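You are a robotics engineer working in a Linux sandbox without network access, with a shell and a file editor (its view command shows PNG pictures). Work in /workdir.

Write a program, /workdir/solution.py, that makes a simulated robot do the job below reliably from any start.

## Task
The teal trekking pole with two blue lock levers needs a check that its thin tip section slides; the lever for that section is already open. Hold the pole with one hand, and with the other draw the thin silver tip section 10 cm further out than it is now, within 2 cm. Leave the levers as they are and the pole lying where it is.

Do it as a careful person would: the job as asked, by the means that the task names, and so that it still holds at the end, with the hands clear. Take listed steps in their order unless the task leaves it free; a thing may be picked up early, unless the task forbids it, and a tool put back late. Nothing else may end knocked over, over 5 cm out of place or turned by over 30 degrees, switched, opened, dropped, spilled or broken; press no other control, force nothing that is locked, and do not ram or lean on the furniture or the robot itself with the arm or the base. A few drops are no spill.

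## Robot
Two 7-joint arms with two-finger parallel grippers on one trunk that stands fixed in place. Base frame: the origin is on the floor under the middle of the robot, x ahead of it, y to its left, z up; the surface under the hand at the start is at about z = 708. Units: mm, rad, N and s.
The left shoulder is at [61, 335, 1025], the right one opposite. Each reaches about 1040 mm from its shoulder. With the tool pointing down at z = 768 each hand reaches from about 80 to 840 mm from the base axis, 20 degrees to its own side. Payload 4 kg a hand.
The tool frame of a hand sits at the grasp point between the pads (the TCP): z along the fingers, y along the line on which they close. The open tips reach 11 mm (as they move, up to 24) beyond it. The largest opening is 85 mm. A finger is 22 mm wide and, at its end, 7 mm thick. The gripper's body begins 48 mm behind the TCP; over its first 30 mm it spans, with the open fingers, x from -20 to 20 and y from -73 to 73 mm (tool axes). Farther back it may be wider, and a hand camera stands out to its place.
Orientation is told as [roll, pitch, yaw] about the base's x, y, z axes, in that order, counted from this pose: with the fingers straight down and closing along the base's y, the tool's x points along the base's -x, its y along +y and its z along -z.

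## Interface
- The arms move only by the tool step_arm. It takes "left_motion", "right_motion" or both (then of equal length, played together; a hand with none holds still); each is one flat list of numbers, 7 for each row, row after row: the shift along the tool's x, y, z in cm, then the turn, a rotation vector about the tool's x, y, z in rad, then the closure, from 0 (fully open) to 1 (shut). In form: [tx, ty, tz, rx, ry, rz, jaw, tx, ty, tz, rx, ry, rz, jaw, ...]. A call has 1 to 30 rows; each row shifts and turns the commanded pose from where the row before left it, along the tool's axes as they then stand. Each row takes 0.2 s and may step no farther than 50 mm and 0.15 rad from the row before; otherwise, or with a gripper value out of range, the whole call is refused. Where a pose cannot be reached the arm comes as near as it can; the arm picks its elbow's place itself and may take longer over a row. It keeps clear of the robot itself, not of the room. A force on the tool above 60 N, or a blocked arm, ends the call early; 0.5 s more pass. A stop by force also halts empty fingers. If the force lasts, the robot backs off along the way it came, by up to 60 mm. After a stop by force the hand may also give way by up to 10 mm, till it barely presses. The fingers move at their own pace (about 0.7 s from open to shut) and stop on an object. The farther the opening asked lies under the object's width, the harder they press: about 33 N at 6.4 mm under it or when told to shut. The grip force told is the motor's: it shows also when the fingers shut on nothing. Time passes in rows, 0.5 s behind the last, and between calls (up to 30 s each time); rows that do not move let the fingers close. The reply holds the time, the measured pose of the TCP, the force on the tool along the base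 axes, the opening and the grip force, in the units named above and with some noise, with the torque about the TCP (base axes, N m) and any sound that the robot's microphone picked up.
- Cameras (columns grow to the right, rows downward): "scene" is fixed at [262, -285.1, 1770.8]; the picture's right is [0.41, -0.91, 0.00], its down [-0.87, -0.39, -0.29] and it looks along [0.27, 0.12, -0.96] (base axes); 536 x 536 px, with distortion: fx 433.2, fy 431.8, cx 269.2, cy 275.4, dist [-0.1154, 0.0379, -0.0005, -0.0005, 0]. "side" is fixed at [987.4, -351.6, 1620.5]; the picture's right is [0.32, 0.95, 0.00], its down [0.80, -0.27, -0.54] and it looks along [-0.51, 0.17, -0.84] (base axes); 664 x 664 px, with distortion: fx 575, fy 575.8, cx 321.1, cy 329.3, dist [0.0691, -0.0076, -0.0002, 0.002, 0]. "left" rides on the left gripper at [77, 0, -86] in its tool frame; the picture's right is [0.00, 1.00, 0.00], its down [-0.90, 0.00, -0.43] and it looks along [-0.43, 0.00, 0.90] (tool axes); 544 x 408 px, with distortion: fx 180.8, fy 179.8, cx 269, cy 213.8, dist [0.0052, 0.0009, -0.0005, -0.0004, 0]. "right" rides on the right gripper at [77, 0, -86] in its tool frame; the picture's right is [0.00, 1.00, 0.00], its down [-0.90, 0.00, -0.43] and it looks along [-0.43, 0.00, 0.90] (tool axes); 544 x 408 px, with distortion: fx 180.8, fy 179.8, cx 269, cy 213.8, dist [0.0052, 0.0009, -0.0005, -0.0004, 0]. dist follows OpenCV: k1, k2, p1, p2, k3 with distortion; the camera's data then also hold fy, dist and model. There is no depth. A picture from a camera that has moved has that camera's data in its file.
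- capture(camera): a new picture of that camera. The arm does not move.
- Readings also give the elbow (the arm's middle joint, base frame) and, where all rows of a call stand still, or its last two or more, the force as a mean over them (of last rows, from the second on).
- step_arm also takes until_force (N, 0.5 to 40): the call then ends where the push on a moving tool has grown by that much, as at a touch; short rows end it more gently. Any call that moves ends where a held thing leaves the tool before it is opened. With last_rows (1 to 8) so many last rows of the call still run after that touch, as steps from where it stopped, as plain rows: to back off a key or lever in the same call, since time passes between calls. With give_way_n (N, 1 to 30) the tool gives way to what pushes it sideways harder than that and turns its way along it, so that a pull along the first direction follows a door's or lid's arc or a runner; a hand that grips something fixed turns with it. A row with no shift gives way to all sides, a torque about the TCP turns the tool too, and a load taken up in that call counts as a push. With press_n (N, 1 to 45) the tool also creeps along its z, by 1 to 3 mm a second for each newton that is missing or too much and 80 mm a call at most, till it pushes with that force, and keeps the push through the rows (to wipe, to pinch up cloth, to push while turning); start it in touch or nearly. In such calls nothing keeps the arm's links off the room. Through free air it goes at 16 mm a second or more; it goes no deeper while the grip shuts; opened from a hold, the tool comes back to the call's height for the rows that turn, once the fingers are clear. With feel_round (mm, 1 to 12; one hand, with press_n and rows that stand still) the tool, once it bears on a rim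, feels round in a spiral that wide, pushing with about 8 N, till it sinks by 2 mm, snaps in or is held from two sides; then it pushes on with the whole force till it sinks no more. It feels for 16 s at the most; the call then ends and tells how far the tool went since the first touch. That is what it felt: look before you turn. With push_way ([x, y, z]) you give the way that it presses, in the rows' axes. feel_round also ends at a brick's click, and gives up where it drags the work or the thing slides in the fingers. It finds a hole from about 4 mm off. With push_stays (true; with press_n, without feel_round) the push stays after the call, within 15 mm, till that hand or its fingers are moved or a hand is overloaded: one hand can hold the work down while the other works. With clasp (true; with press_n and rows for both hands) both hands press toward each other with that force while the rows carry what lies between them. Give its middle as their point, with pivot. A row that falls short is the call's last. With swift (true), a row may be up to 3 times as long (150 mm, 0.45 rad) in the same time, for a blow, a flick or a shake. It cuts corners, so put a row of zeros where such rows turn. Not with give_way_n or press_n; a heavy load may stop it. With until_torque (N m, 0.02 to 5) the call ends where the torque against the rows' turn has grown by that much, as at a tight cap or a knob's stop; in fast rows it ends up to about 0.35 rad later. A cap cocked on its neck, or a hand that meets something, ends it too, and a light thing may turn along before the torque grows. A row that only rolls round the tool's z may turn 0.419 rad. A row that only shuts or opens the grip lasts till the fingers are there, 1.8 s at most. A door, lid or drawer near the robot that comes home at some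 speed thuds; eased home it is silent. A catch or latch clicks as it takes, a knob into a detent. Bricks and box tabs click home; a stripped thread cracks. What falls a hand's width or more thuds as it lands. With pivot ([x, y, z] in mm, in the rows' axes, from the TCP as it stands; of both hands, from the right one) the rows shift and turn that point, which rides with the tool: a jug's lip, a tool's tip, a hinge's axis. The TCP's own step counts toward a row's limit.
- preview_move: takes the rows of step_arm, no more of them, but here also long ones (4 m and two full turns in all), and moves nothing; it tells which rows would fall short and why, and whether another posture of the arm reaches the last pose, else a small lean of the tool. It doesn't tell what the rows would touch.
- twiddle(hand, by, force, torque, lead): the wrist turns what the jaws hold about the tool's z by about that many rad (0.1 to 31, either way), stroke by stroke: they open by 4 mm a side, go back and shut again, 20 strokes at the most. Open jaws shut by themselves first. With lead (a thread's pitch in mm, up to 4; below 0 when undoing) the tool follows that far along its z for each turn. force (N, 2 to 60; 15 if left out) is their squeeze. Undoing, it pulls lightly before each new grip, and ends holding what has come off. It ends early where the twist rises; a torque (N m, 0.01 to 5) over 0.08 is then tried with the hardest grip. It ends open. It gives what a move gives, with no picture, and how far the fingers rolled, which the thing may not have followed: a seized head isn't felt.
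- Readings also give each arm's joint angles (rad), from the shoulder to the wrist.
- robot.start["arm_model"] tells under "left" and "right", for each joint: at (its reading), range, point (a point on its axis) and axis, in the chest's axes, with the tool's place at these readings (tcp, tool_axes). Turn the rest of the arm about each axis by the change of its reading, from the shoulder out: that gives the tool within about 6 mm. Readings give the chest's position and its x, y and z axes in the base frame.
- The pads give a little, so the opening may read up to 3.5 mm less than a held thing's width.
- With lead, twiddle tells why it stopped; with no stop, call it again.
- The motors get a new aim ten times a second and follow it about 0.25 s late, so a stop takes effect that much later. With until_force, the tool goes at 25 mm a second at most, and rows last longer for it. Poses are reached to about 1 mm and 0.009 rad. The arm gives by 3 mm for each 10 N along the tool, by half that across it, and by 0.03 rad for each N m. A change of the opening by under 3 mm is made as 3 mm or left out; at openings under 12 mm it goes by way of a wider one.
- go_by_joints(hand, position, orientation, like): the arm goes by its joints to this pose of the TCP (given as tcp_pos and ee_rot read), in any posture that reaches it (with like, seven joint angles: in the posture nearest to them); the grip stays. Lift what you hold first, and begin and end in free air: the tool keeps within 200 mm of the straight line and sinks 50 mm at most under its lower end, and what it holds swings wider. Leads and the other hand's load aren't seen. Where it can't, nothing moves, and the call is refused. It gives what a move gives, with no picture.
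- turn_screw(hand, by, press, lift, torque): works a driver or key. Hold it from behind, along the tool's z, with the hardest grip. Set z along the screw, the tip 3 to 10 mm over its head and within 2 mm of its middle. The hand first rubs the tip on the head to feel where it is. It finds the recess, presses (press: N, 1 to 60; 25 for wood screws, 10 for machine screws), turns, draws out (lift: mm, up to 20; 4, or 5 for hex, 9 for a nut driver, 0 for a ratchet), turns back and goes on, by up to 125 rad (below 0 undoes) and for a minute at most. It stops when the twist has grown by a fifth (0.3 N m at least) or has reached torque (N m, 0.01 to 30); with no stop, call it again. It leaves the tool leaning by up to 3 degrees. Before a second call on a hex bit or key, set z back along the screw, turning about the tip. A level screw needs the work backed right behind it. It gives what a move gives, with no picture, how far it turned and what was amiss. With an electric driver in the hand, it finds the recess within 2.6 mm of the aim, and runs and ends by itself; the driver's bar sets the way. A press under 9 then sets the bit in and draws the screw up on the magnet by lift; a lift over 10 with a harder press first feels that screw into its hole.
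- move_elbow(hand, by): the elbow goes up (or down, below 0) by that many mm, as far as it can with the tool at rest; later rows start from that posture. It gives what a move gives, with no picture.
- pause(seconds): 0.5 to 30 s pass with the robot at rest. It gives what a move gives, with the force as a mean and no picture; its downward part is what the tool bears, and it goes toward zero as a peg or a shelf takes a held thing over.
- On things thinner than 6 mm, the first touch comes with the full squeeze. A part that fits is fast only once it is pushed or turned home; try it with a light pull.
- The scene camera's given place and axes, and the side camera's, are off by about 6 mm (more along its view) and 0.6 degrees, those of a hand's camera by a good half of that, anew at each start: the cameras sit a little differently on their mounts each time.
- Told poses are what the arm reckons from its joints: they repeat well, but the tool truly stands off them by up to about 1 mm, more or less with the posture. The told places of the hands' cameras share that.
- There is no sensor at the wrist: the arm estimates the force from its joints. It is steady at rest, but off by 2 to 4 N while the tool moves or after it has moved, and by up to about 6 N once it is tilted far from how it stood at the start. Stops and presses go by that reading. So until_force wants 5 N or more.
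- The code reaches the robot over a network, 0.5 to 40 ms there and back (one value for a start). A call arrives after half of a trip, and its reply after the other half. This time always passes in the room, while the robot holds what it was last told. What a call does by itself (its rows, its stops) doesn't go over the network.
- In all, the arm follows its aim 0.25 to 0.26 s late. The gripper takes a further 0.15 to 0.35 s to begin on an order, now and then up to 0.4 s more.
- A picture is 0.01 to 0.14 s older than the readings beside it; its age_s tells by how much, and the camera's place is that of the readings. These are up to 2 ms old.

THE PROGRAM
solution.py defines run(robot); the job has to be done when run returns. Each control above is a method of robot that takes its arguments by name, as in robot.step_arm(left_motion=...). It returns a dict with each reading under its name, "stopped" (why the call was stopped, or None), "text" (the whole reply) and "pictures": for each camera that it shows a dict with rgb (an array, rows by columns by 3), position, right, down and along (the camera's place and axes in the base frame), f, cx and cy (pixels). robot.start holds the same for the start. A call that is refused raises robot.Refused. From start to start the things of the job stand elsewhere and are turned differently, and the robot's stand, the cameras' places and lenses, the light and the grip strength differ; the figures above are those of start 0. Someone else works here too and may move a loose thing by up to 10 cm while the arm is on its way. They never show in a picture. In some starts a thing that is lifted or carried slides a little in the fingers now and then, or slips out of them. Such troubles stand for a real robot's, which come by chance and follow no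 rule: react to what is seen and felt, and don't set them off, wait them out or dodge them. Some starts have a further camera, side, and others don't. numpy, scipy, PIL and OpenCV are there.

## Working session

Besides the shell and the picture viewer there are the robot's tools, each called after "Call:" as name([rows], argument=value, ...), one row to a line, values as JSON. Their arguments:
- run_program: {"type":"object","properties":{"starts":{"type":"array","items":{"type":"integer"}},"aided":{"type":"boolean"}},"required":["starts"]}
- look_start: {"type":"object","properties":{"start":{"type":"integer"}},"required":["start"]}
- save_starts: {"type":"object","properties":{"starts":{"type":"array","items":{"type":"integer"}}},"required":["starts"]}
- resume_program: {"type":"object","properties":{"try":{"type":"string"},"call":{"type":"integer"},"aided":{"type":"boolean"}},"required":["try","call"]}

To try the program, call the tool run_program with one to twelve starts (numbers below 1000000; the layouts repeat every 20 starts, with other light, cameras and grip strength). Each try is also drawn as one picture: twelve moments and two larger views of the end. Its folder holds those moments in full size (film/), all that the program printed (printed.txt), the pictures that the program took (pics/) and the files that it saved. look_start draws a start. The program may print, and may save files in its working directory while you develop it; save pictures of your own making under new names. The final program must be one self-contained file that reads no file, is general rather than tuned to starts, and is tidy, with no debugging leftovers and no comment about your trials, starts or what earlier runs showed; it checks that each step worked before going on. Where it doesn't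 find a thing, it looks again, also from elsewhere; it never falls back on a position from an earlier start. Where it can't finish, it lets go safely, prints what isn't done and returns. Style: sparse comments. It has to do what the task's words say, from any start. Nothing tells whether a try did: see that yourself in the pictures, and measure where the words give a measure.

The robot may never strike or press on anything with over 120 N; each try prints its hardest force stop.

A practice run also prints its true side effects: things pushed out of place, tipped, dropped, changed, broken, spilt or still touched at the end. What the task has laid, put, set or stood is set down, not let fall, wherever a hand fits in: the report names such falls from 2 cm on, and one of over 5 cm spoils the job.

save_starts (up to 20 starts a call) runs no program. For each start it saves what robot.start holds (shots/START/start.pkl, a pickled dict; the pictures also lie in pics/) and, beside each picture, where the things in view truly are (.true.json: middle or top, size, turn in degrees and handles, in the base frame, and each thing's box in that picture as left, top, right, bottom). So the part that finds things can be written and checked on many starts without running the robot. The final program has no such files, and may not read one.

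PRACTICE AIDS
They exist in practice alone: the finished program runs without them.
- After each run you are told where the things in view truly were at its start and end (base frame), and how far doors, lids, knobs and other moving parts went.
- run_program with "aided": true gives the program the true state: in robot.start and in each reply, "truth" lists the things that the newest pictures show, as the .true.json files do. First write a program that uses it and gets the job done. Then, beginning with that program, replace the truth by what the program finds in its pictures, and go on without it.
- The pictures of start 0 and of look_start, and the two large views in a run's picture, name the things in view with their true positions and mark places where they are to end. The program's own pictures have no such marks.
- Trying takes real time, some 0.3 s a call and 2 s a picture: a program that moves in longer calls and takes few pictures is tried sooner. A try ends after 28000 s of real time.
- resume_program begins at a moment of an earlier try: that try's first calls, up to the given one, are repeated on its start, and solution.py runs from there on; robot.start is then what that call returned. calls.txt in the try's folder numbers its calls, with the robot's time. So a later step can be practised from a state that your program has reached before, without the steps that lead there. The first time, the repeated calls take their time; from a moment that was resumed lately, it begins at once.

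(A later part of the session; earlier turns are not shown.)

```bash
cd /workdir; cp solution.py dev/good.py; cat solution.py
```

```text
"""Hold the teal trekking pole with one hand and draw its tip section 10 cm further out with the other."""
import itertools

import cv2
import numpy as np
from scipy.ndimage import gaussian_filter1d
from scipy.spatial.transform import Rotation

DRAW = 100.0
DRAW_AIM = 6.0
DRAW_TOLERANCE = 20.0
BENCH_GUESS = 708.0

# The pole, in mm. Places along it count from the open lever toward the tip.
AXIS_HEIGHT = 13.0
SHAFT_LENGTH = 252.0
SHAFT_WIDTH = 18.0
TUBE_WIDTH = 14.0
SHUT_LEVER = -41.0
LEVER_RISE = 15.0
CLAMPS = (-75, 10)
BARE_TUBE = (25, 120)
TIP_SECTION = (20, 210)
HOLD_SPOTS = (-200, -220, -180, -240, -260, -280)
PULL_SPOTS = (75, 65, 85, 55, 95)

# The robot, in mm.
HANDS = ("left", "right")
FULL_OPENING = 85.0
WRIST_TO_TCP = 310.0
EASY_REACH = 695.0
HOVER = 110.0
LOOKOUTS = ((480, 450, 1020), (600, 200, 1000), (330, 650, 1000), (380, 220, 1050))

UP = np.array([0.0, 0.0, 1.0])
FINGERS_DOWN = np.diag([-1.0, 1.0, -1.0])


class Unfinished(Exception):
    pass


def turn(rotvec):
    return Rotation.from_rotvec(rotvec).as_matrix()


def rotvec(matrix):
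    return Rotation.from_matrix(matrix).as_rotvec()


def heading(v):
    return np.arctan2(v[1], v[0])


def wrap(angle):
    return (angle + np.pi) % (2 * np.pi) - np.pi


class Line:
    """A level axis; s runs along it, t across it and h up."""

    def __init__(self, origin, way):
        self.origin = np.array(origin, float)
        self.way = np.array([way[0], way[1], 0.0]) / np.hypot(way[0], way[1])
        self.across = np.cross(UP, self.way)

    def at(self, s=0.0, t=0.0, h=0.0):
        return self.origin + np.multiply.outer(s, self.way) + np.multiply.outer(t, self.across) + h * UP

    def shifted(self, s=0.0, t=0.0, h=0.0):
        return Line(self.at(s, t, h), self.way)

    def along(self, point):
        return (point - self.origin) @ self.way

    def gap(self, other):
        return max(np.linalg.norm((self.at(s) - other.at(s))[:2]) for s in (-250, 100))


# ---- Vision ----

def lens(pic):
    matrix = np.array([[pic["f"], 0, pic["cx"]], [0, pic.get("fy", pic["f"]), pic["cy"]], [0, 0, 1.0]])
    axes = np.array([pic["right"], pic["down"], pic["along"]], float)
    return matrix, np.array(pic.get("dist", np.zeros(5)), float), axes


def on_level(pic, pixels, z):
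    matrix, dist, axes = lens(pic)
    flat = cv2.undistortPoints(pixels.astype(float).reshape(-1, 1, 2), matrix, dist).reshape(-1, 2)
    rays = np.column_stack([flat, np.ones(len(flat))]) @ axes
    rays = rays[rays[:, 2] < -0.2]
    return pic["position"] + rays * ((z - pic["position"][2]) / rays[:, 2:])


def strip(pic, line, span, half_width, h=0.0):
    """The picture laid flat round a line at 1 px per mm (rows t, columns s), and which pixels it shows."""
    matrix, dist, axes = lens(pic)
    s, t = np.meshgrid(np.arange(span[0], span[1] + 1.0), np.arange(-half_width, half_width + 1.0))
    local = (line.at(s, t, h) - pic["position"]) @ axes.T
    x, y = (local[..., k] / np.maximum(local[..., 2], 1.0) for k in (0, 1))
    r2 = x * x + y * y
    radial = 1 + r2 * (dist[0] + r2 * (dist[1] + r2 * dist[4]))
    col = matrix[0, 2] + matrix[0, 0] * (x * radial + 2 * dist[2] * x * y + dist[3] * (r2 + 2 * x * x))
    row = matrix[1, 2] + matrix[1, 1] * (y * radial + 2 * dist[3] * x * y + dist[2] * (r2 + 2 * y * y))
    rows, cols = pic["rgb"].shape[:2]
    shown = (col >= 0) & (col <= cols - 1) & (row >= 0) & (row <= rows - 1)
    shown &= (np.abs(x) < 0.8 * cols / matrix[0, 0]) & (np.abs(y) < 0.8 * rows / matrix[1, 1])
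    if pic["camera"] in HANDS:
        shown &= y < 0.6  # the palm fills the picture below this
    rgb = cv2.remap(pic["rgb"], np.where(shown, col, -9).astype("f4"), np.where(shown, row, -9).astype("f4"),
                    cv2.INTER_LINEAR)
    return rgb, shown


def has_colour(rgb, name):
    low, high, saturation = {"teal": (150, 196, 0.2), "blue": (206, 240, 0.36), "wood": (15, 62, 0.12)}[name]
    hsv = cv2.cvtColor(rgb.astype("f4") / 255, cv2.COLOR_RGB2HSV)
    return (hsv[..., 0] > low) & (hsv[..., 0] < high) & (hsv[..., 1] > saturation) & (hsv[..., 2] > 0.16)


def fit_shaft(pic, line, span):
    """Centre a line on the teal shaft. Gives the line and the places s where teal shows, or None."""
    for _ in range(2):
        rgb, shown = strip(pic, line, span, 24)
        teal = has_colour(rgb, "teal")
        low, high = teal.argmax(0), len(teal) - 1 - teal[::-1].argmax(0)
        good = (teal.sum(0) >= 7) & (high - low < 32) & shown[14:-14].all(0)
        if good.sum() < 40:
            return None
        good &= np.abs(high - low - np.median((high - low)[good])) <= 5
        s, t = np.flatnonzero(good) + span[0], (low + high)[good] / 2 - 24
        if len(s) < 40:
            return None
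        weight = np.ones(len(s))
        for _ in range(5):
            slope, offset = np.polyfit(s, t, 1, w=weight)
            weight = 1 / np.hypot(1, t - offset - slope * s)
        line = Line(line.at(0, offset), line.way + slope * line.across)
    return line, s


def find_lever(pic, line, span):
    """Place s of the first blue lever that lies on top of the line, or None."""
    width = has_colour(strip(pic, line, span, 12, LEVER_RISE)[0], "blue").sum(0)
    blue = np.flatnonzero(width >= 6)
    if len(blue) < 6:
        return None
    blue = blue[blue < blue[2] + 26]
    if width[blue].sum() < 70:
        return None
    return span[0] + np.average(blue, weights=width[blue])


def sight_pole(pic, z):
    """Best (score, pole) in one picture: a teal shaft that lies alone and has a blue lever past its end."""
    teal = cv2.morphologyEx(has_colour(pic["rgb"], "teal").astype("u1"), cv2.MORPH_CLOSE, np.ones((3, 3), "u1"))
    _, labels, stats, _ = cv2.connectedComponentsWithStats(teal)
    sightings = []
    for label in 1 + np.argsort(-stats[1:, cv2.CC_STAT_AREA])[:12]:
        points = on_level(pic, np.argwhere(labels == label)[:, ::-1], z)
        if len(points) < 25:
            continue
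        spread, ways = np.linalg.eigh(np.cov(points[:, :2].T))
        if spread[0] > 12 ** 2 or not 11 ** 2 < spread[1] < 130 ** 2:
            continue
        fit = fit_shaft(pic, Line(points.mean(0), ways[:, 1]), (-260, 260))
        if fit is None:
            continue
        for sign in (1, -1):
            line, teal_at = Line(fit[0].origin, sign * fit[0].way), sign * fit[1]
            first, last = int(teal_at.min()), int(teal_at.max())
            lever = find_lever(pic, line, (last, int(max(last + 70, first + SHAFT_LENGTH + 50))))
            if lever is None or last - first > 1.3 * SHAFT_LENGTH:
                continue
            beside = has_colour(strip(pic, line, (first, last), 45)[0], "wood")[:, teal_at - first]
            alone = (beside[:25].mean() + beside[-25:].mean()) / 2
            if alone > 0.4:
                sightings.append((alone * len(teal_at), line.shifted(lever - SHUT_LEVER)))
    return max(sightings, key=lambda sighting: sighting[0], default=None)


def find_pole(pics, z):
    """The pole as most pictures agree on it, its height triangulated; None if none shows it."""
    seen = [(pic, *sighting) for pic in pics if (sighting := sight_pole(pic, z))]
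    if not seen:
        return None
    groups = [[b for b in seen if b[2].way @ a[2].way > 0.9 and b[2].gap(a[2]) < 150] for a in seen]
    group = max(groups, key=lambda members: sum(member[1] for member in members))
    normal = np.outer(UP, UP) / 25 ** 2
    target = normal @ (z * UP)
    way = np.zeros(3)
    for pic, score, pole in group:
        ray = pole.at(-100) - pic["position"]
        distance = np.linalg.norm(ray)
        weight = (np.eye(3) - np.outer(ray, ray) / distance ** 2) / (4 + 0.008 * distance) ** 2
        normal, target, way = normal + weight, target + weight @ pic["position"], way + score ** 2 * pole.way
    return Line(np.linalg.solve(normal, target), way).shifted(100)


def find_tube(pic, pole):
    """How far the silver tube lies beside the pole's line (t), or None."""
    rgb, shown = strip(pic, pole, BARE_TUBE, 32)
    rgb = rgb.astype("f4")
    tint = np.ptp(np.maximum(rgb, rgb[..., 2:]), axis=2) / (rgb.max(2) + 10)
    if shown.all(0).sum() < 40:
        return None
    profile = np.minimum(tint, 0.35)[:, shown.all(0)].mean(1)
    ridge = np.convolve(profile, np.r_[np.full(5, 0.1), np.full(13, -1 / 13), np.full(5, 0.1)], "valid")
    if ridge.max() < 0.06:
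        return None
    return ridge.argmax() - (len(ridge) - 1) / 2


def texture(pic, pole, span, half_width, h):
    rgb, shown = strip(pic, pole, span, half_width, h)
    shown = shown[..., None].astype("f4")
    level = np.log(rgb.astype("f4") + 25) * shown
    trend = gaussian_filter1d(level, 10, axis=1) / np.maximum(gaussian_filter1d(shown, 10, axis=1), 1e-3)
    return gaussian_filter1d((level - trend) * shown, 1.2, axis=1)


class Patch:
    """How a stretch of the pole looks, kept to tell later how far it has moved along the axis."""

    def __init__(self, pic, pole, span, half_width, h):
        self.span, self.half_width, self.h = span, half_width, h
        self.texture = texture(pic, pole, span, half_width, h)

    def likeness(self, pics, pole, shifts):
        span = (self.span[0] + shifts[0], self.span[1] + shifts[-1])
        views = [texture(pic, pole, span, self.half_width + 4, self.h) for pic in pics]
        return np.max([cv2.matchTemplate(view, self.texture, cv2.TM_CCORR_NORMED).max(0) for view in views], axis=0)

    def travel(self, pics, pole, low, high):
        """The shift at which the patch is found again, or None if no shift stands out."""
        shifts = np.arange(low, high + 1)
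        likeness = self.likeness(pics, pole, shifts)
        best = shifts[likeness.argmax()]
        rival = likeness[np.abs(shifts - best) > 12].max()
        return float(best) if likeness.max() > max(0.5, rival + 0.1) else None


# ---- Grips ----

def finger_reach(opening):
    return 24.3 - 13.3 * (opening / FULL_OPENING) ** 2.7


def finger_drop(axes, opening):
    """How far the lowest corner of a fingertip lies below the TCP."""
    return -finger_reach(opening) * axes[2, 2] + 11 * abs(axes[2, 0]) + (opening / 2 + 7) * abs(axes[2, 1])


class Grip:
    """A grip from above across the pole, with the hand's camera on the handle's side."""

    def __init__(self, spot, width, pitch, roll):
        self.spot, self.width = spot, width
        self.opening = width + 28 - 45 * abs(roll)
        self.lean = turn([roll, 0, 0]) @ turn([0, pitch, 0]) @ FINGERS_DOWN
        drop = max(finger_drop(self.lean, opening) for opening in (width, self.opening))
        self.standoff = (drop + 1.5 - AXIS_HEIGHT) / -self.lean[2, 2]

    def pose(self, pole, slide=0.0, back=0.0):
        axes = np.column_stack([pole.way, pole.across, UP]) @ self.lean
        return pole.at(self.spot + slide) - (self.standoff + back) * axes[:, 2], axes


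def plan_grip(pole, shoulder, spots, width, stroke):
    """The grip that leans least while its whole stroke stays well within the arm's reach."""
    def cost(choice):
        spot, pitch, roll = choice
        grip = Grip(spot, width, pitch, roll)
        wrists = [grip.pose(pole, slide, WRIST_TO_TCP + back)[0] for slide in (0, stroke) for back in (0, HOVER)]
        stretch = max(0.0, np.linalg.norm(wrists - shoulder, axis=1).max() - EASY_REACH)
        shallow = max(0.0, grip.standoff + 7 - finger_reach(width))
        return ((stretch / 18) ** 2 + (stretch / 27) ** 8 + (shallow / 3) ** 2
                + (pitch / 0.4) ** 2 + (roll / 0.2) ** 2 + 0.08 * spots.index(spot))

    choices = itertools.product(spots, np.radians(np.arange(-15, 37, 3)), np.radians(np.arange(-24, 25, 3)))
    spot, pitch, roll = min(choices, key=cost)
    return Grip(spot, width, pitch, roll)


# ---- Robot ----

class Rig:
    def __init__(self, robot):
        self.robot = robot
        self.reading = robot.start
        self.cameras = list(robot.start["pictures"])
        self.opening = dict.fromkeys(HANDS, FULL_OPENING)
        chest, model = np.array(robot.start["chest position"]), robot.start["arm_model"]
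        chest_axes = np.array(robot.start["chest axes"])
        self.shoulder = {hand: chest + model[hand]["point"][1] @ chest_axes for hand in HANDS}
        self.roll_sense = {hand: -np.sign(np.dot(model[hand]["axis"][6], model[hand]["tool_axes"][2]))
                           for hand in HANDS}

    def pose(self, hand):
        axes = Rotation.from_euler("xyz", self.reading[hand + "_ee_rot"]).as_matrix() @ FINGERS_DOWN
        return np.array(self.reading[hand + "_tcp_pos"]), axes

    def holds(self, hand, width):
        return (self.opening[hand] == 0 and self.reading[hand + "_finger_force"] > 8
                and abs(self.reading[hand + "_width"] - width) < 4)

    def look(self, camera):
        return dict(self.robot.capture(camera=camera)["pictures"][camera], camera=camera)

    def play(self, rows, **guard):
        """Run rows of shift and turn for each hand; False if something stopped them."""
        for first in range(0, len(next(iter(rows.values()))), 30):
            motions = {hand + "_motion": [float(value) for row in hand_rows[first:first + 30]
                                          for value in (*row, 1 - self.opening[hand] / FULL_OPENING)]
                       for hand, hand_rows in rows.items()}
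            self.reading = self.robot.step_arm(**motions, **guard)
            if self.reading["stopped"]:
                return False
        return True

    def set_opening(self, hand, opening):
        self.opening[hand] = opening
        self.play({hand: [np.zeros(6)]})

    def full_turns(self, hand, position, axes, yaw):
        """The whole turn, in rad, to add to a yaw so that the last joint ends within its range."""
        before, after = (heading(p - WRIST_TO_TCP * a[:, 2] - self.shoulder[hand])
                         for p, a in (self.pose(hand), (position, axes)))
        joint = self.reading[hand + "_joint angles"][6] + self.roll_sense[hand] * (yaw - wrap(after - before))
        return self.roll_sense[hand] * (wrap(joint) - joint)

    def move(self, goals, step=40.0, unwind=False, **guard):
        """Take hands to poses along straight lines, by at most step mm a row."""
        legs, count = {}, 1
        for hand, (position, axes) in goals.items():
            start, start_axes = self.pose(hand)
            yaw = wrap(heading(axes[:, 1]) - heading(start_axes[:, 1]))
            if unwind:
                yaw += self.full_turns(hand, position, axes, yaw)
            lean = rotvec((turn(yaw * UP) @ start_axes).T @ axes)
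            legs[hand] = position - start, start_axes, yaw, lean
            count = max(count, np.linalg.norm(position - start) / step, (abs(yaw) + np.linalg.norm(lean)) / 0.14)
        count = int(np.ceil(count))
        rows = {}
        for hand, (shift, start_axes, yaw, lean) in legs.items():
            path = [turn(part * yaw * UP) @ start_axes @ turn(part * lean) for part in np.linspace(0, 1, count + 1)]
            rows[hand] = [np.r_[a.T @ shift / count / 10, rotvec(a.T @ b)] for a, b in zip(path, path[1:])]
        return self.play(rows, **guard)

    def is_at(self, hand, goal):
        position, axes = self.pose(hand)
        return np.linalg.norm(position - goal[0]) < 6 and np.linalg.norm(rotvec(axes.T @ goal[1])) < 0.04

    def travel(self, goals):
        """Move through free air with open fingers, one hand at a time if together they fall short."""
        self.opening.update(dict.fromkeys(goals, FULL_OPENING))
        self.move(goals, unwind=True)
        for hand in 2 * list(goals):
            if not self.is_at(hand, goals[hand]):
                self.move({hand: goals[hand]}, unwind=True)
        return all(self.is_at(hand, goal) for hand, goal in goals.items())

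    def rise(self, hand, z):
        position, axes = self.pose(hand)
        if position[2] < z - 5:
            self.move({hand: (position + axes[:, 2] * (z - position[2]) / axes[2, 2], axes)}, step=25)


# ---- The job ----

class Job:
    def __init__(self, robot):
        self.rig = Rig(robot)
        self.pole = None
        self.holder = self.puller = None
        self.grips = {}
        self.clamps = self.tip_section = None
        self.drawn = 0.0

    def axis_level(self):
        return BENCH_GUESS + AXIS_HEIGHT if self.pole is None else self.pole.origin[2]

    def pose(self, hand, slide=0.0, back=0.0):
        return self.grips[hand].pose(self.pole, slide, back)

    def holding(self):
        return self.holder is not None and self.rig.holds(self.holder, SHAFT_WIDTH)

    def search(self):
        rig = self.rig
        for lookout in (None, *LOOKOUTS):
            if lookout:
                x, y, z = lookout
                yaws = {hand: heading(rig.pose(hand)[1][:, 1]) - np.pi / 2 for hand in HANDS}
                rig.travel({hand: (np.array([x, side * y, z]), turn(yaws[hand] * UP) @ FINGERS_DOWN)
                            for hand, side in zip(HANDS, (1, -1))})
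            pole = find_pole([rig.look(camera) for camera in rig.cameras], self.axis_level())
            if pole:
                return pole
        raise Unfinished("the pole was not found")

    def plan(self):
        self.puller, self.holder = HANDS if self.pole.way[1] > 0 else HANDS[::-1]
        shoulder = self.rig.shoulder
        self.grips = {self.holder: plan_grip(self.pole, shoulder[self.holder], HOLD_SPOTS, SHAFT_WIDTH, 0),
                      self.puller: plan_grip(self.pole, shoulder[self.puller], PULL_SPOTS, TUBE_WIDTH, DRAW)}

    def anchored(self, line, pic):
        """The line with its origin at the levers as the picture shows them, or None."""
        lever = find_lever(pic, line, (int(SHUT_LEVER) - 45, int(SHUT_LEVER) + 45))
        return None if lever is None else line.shifted(lever - SHUT_LEVER)

    def hover(self):
        """Bring both hands over their grips; False if the pole turns out to lie elsewhere."""
        self.plan()
        arrived = self.rig.travel({hand: self.pose(hand, back=HOVER) for hand in HANDS})
        sighting = sight_pole(self.rig.look(self.holder), self.axis_level())
        if sighting is None:
            self.pole = self.search()
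            return False
        expected, self.pole = self.pole, sighting[1]
        if self.pole.gap(expected) > 30:
            return False
        if not arrived:
            raise Unfinished("the hands cannot reach the pole")
        self.pole = self.anchored(self.pole, self.rig.look(self.puller)) or self.pole
        return True

    def feel_bench(self):
        """Lower the holding hand astride the shaft till a fingertip meets the bench, which sets the pole's height."""
        rig, hand = self.rig, self.holder
        rig.opening[hand] = self.grips[hand].opening
        if not rig.move({hand: self.pose(hand, back=60), self.puller: self.pose(self.puller, back=HOVER)}, step=20):
            return False
        if rig.move({hand: self.pose(hand, back=10)}, step=5, until_force=8):
            if rig.move({hand: self.pose(hand, back=-32)}, step=1.5, until_force=8):
                return False
        position, axes = rig.pose(hand)
        level = position[2] - finger_drop(axes, rig.reading[hand + "_width"]) + AXIS_HEIGHT
        self.pole = Line(self.pole.origin + axes[:, 2] * (level - self.axis_level()) / axes[2, 2], self.pole.way)
        return rig.move({hand: self.pose(hand)}, step=5)

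    def close_on_shaft(self):
        """Check that the shaft still lies between the fingers, centre them on it and shut them."""
        rig, hand = self.rig, self.holder
        spot = self.grips[hand].spot
        fit = fit_shaft(rig.look(hand), self.pole, (spot - 110, spot + 30))
        seen = fit and self.anchored(fit[0], rig.look(self.puller))
        if not seen or seen.gap(self.pole) > 20 or abs((seen.at(spot) - self.pole.at(spot)) @ seen.across) > 9:
            return False
        self.pole = seen
        rig.move({hand: self.pose(hand), self.puller: self.pose(self.puller, back=HOVER)}, step=5)
        rig.set_opening(hand, 0)
        return self.holding()

    def take_hold(self):
        for _ in range(8):
            self.let_go(HOVER)
            if self.hover():
                level = self.axis_level()
                if self.feel_bench() and self.close_on_shaft():
                    return
                self.pole = self.pole.shifted(h=level - self.axis_level())
        raise Unfinished("the pole could not be held")

    def view(self, slide, back=HOVER):
        self.rig.opening[self.puller] = FULL_OPENING
        goal = self.pose(self.puller, slide, back)
        if not self.rig.is_at(self.puller, goal):
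            self.rig.move({self.puller: goal}, step=30)
        return self.rig.look(self.puller)

    def aim_at_tube(self):
        """Lay the axis through the hold and the silver tube, and note how things look before any pull."""
        for slide, back in ((0, HOVER), (0, 75), (20, 95)):
            pic = self.view(slide, back)
            pole = self.anchored(self.pole, pic)
            offset = pole and find_tube(pic, pole)
            if offset is not None:
                break
        else:
            raise Unfinished("the silver tip section was not found")
        spot = self.grips[self.holder].spot
        held = pole.at(spot)
        self.pole = Line(held, pole.at(np.mean(BARE_TUBE), offset) - held).shifted(-spot)
        if self.tip_section is None:
            self.clamps = Patch(pic, self.pole, CLAMPS, 12, 12)
            self.tip_section = Patch(pic, self.pole, TIP_SECTION, 4, 5)

    def close_on_tube(self, slide):
        rig, hand = self.rig, self.puller
        rig.opening[hand] = self.grips[hand].opening
        goal = self.pose(hand, slide)
        if not (rig.move({hand: self.pose(hand, slide, HOVER)}) and rig.move({hand: self.pose(hand, slide, 45)}, step=20)):
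            return False
        if not rig.move({hand: goal}, step=4, until_force=8):
            position, axes = rig.pose(hand)
            if position[2] - goal[0][2] > 4:
                return False
            rig.move({hand: (position - 1.5 * axes[:, 2], axes)})
        rig.set_opening(hand, 0)
        return rig.holds(hand, TUBE_WIDTH)

    def spread(self):
        return self.pole.along(self.rig.pose(self.puller)[0]) - self.pole.along(self.rig.pose(self.holder)[0])

    def stroke(self):
        """Grip the tube and slide it by what is still missing. Gives how far the hands moved apart."""
        rig, hand = self.rig, self.puller
        moved = 0.0
        if self.close_on_tube(np.clip(self.drawn, 0, 1.2 * DRAW)) and self.holding():
            before = self.spread()
            for _ in range(3):
                position, axes = rig.pose(hand)
                missing = DRAW - self.drawn - moved
                free = rig.move({hand: (position + missing * self.pole.way, axes)}, step=5, until_force=25)
                moved = self.spread() - before
                if not (free and rig.holds(hand, TUBE_WIDTH) and self.holding()) or abs(DRAW - self.drawn - moved) < 2:
                    break
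        self.release(hand, HOVER)
        return moved

    def measure(self, expected):
        """How far the tip section has come out of its clamp since the first look, or None if the pictures don't tell."""
        ahead = np.clip(expected, 0, DRAW)
        pics = []
        for views in (((ahead, HOVER), (0, HOVER)), ((DRAW / 2, HOVER), (DRAW, 75), (0, 85))):
            pics += [self.view(slide, back) for slide, back in views]
            clamps = self.clamps.travel(pics, self.pole, -40, 110)
            tip = self.tip_section.travel(pics, self.pole, -40, 180)
            if clamps is not None and tip is not None:
                return tip - clamps
        return None

    def release(self, hand, height):
        if self.rig.opening[hand] == 0:
            self.rig.set_opening(hand, self.grips[hand].opening)
        self.rig.rise(hand, self.axis_level() + height)

    def let_go(self, height):
        for hand in (self.puller, self.holder) if self.grips else ():
            self.release(hand, height)

    def do(self):
        start = self.rig.robot.start["pictures"]
        pics = [dict(pic, camera=camera) for camera, pic in start.items()]
        self.pole = find_pole(pics, self.axis_level()) or self.search()
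        for _ in range(5):
            if not self.holding():
                self.take_hold()
            self.aim_at_tube()
            felt = self.drawn + self.stroke()
            seen = self.measure(felt)
            self.drawn = felt if seen is None else seen
            print(f"Tip section drawn by {felt:.0f} mm by the hands' travel,",
                  "not confirmed by the pictures" if seen is None else f"{seen:.0f} mm by the pictures")
            if abs(self.drawn - DRAW) <= DRAW_AIM:
                break
        if abs(self.drawn - DRAW) > DRAW_TOLERANCE:
            raise Unfinished(f"the tip section is drawn by {self.drawn:.0f} mm instead of {DRAW:.0f}")
        self.let_go(HOVER + 40)
        self.check_end()

    def check_end(self):
        rig = self.rig
        if any(rig.pose(hand)[0][2] < self.axis_level() + 80 for hand in HANDS):
            raise Unfinished("a hand is not clear of the pole")
        rig.set_opening(self.holder, FULL_OPENING)
        pole = (find_pole([rig.look(self.holder)], self.axis_level())
                or find_pole([rig.look(camera) for camera in rig.cameras], self.axis_level()))
        if pole is None or pole.gap(self.pole) > 50:
            raise Unfinished("the tip section is drawn, but the pole is not seen lying where it was")


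def run(robot):
    job = Job(robot)
    try:
        job.do()
        print("Done: the tip section slides and is drawn out, and the hands are clear.")
    except (Unfinished, robot.Refused) as problem:
        job.let_go(HOVER + 40)
        print("Not done:", problem)
```

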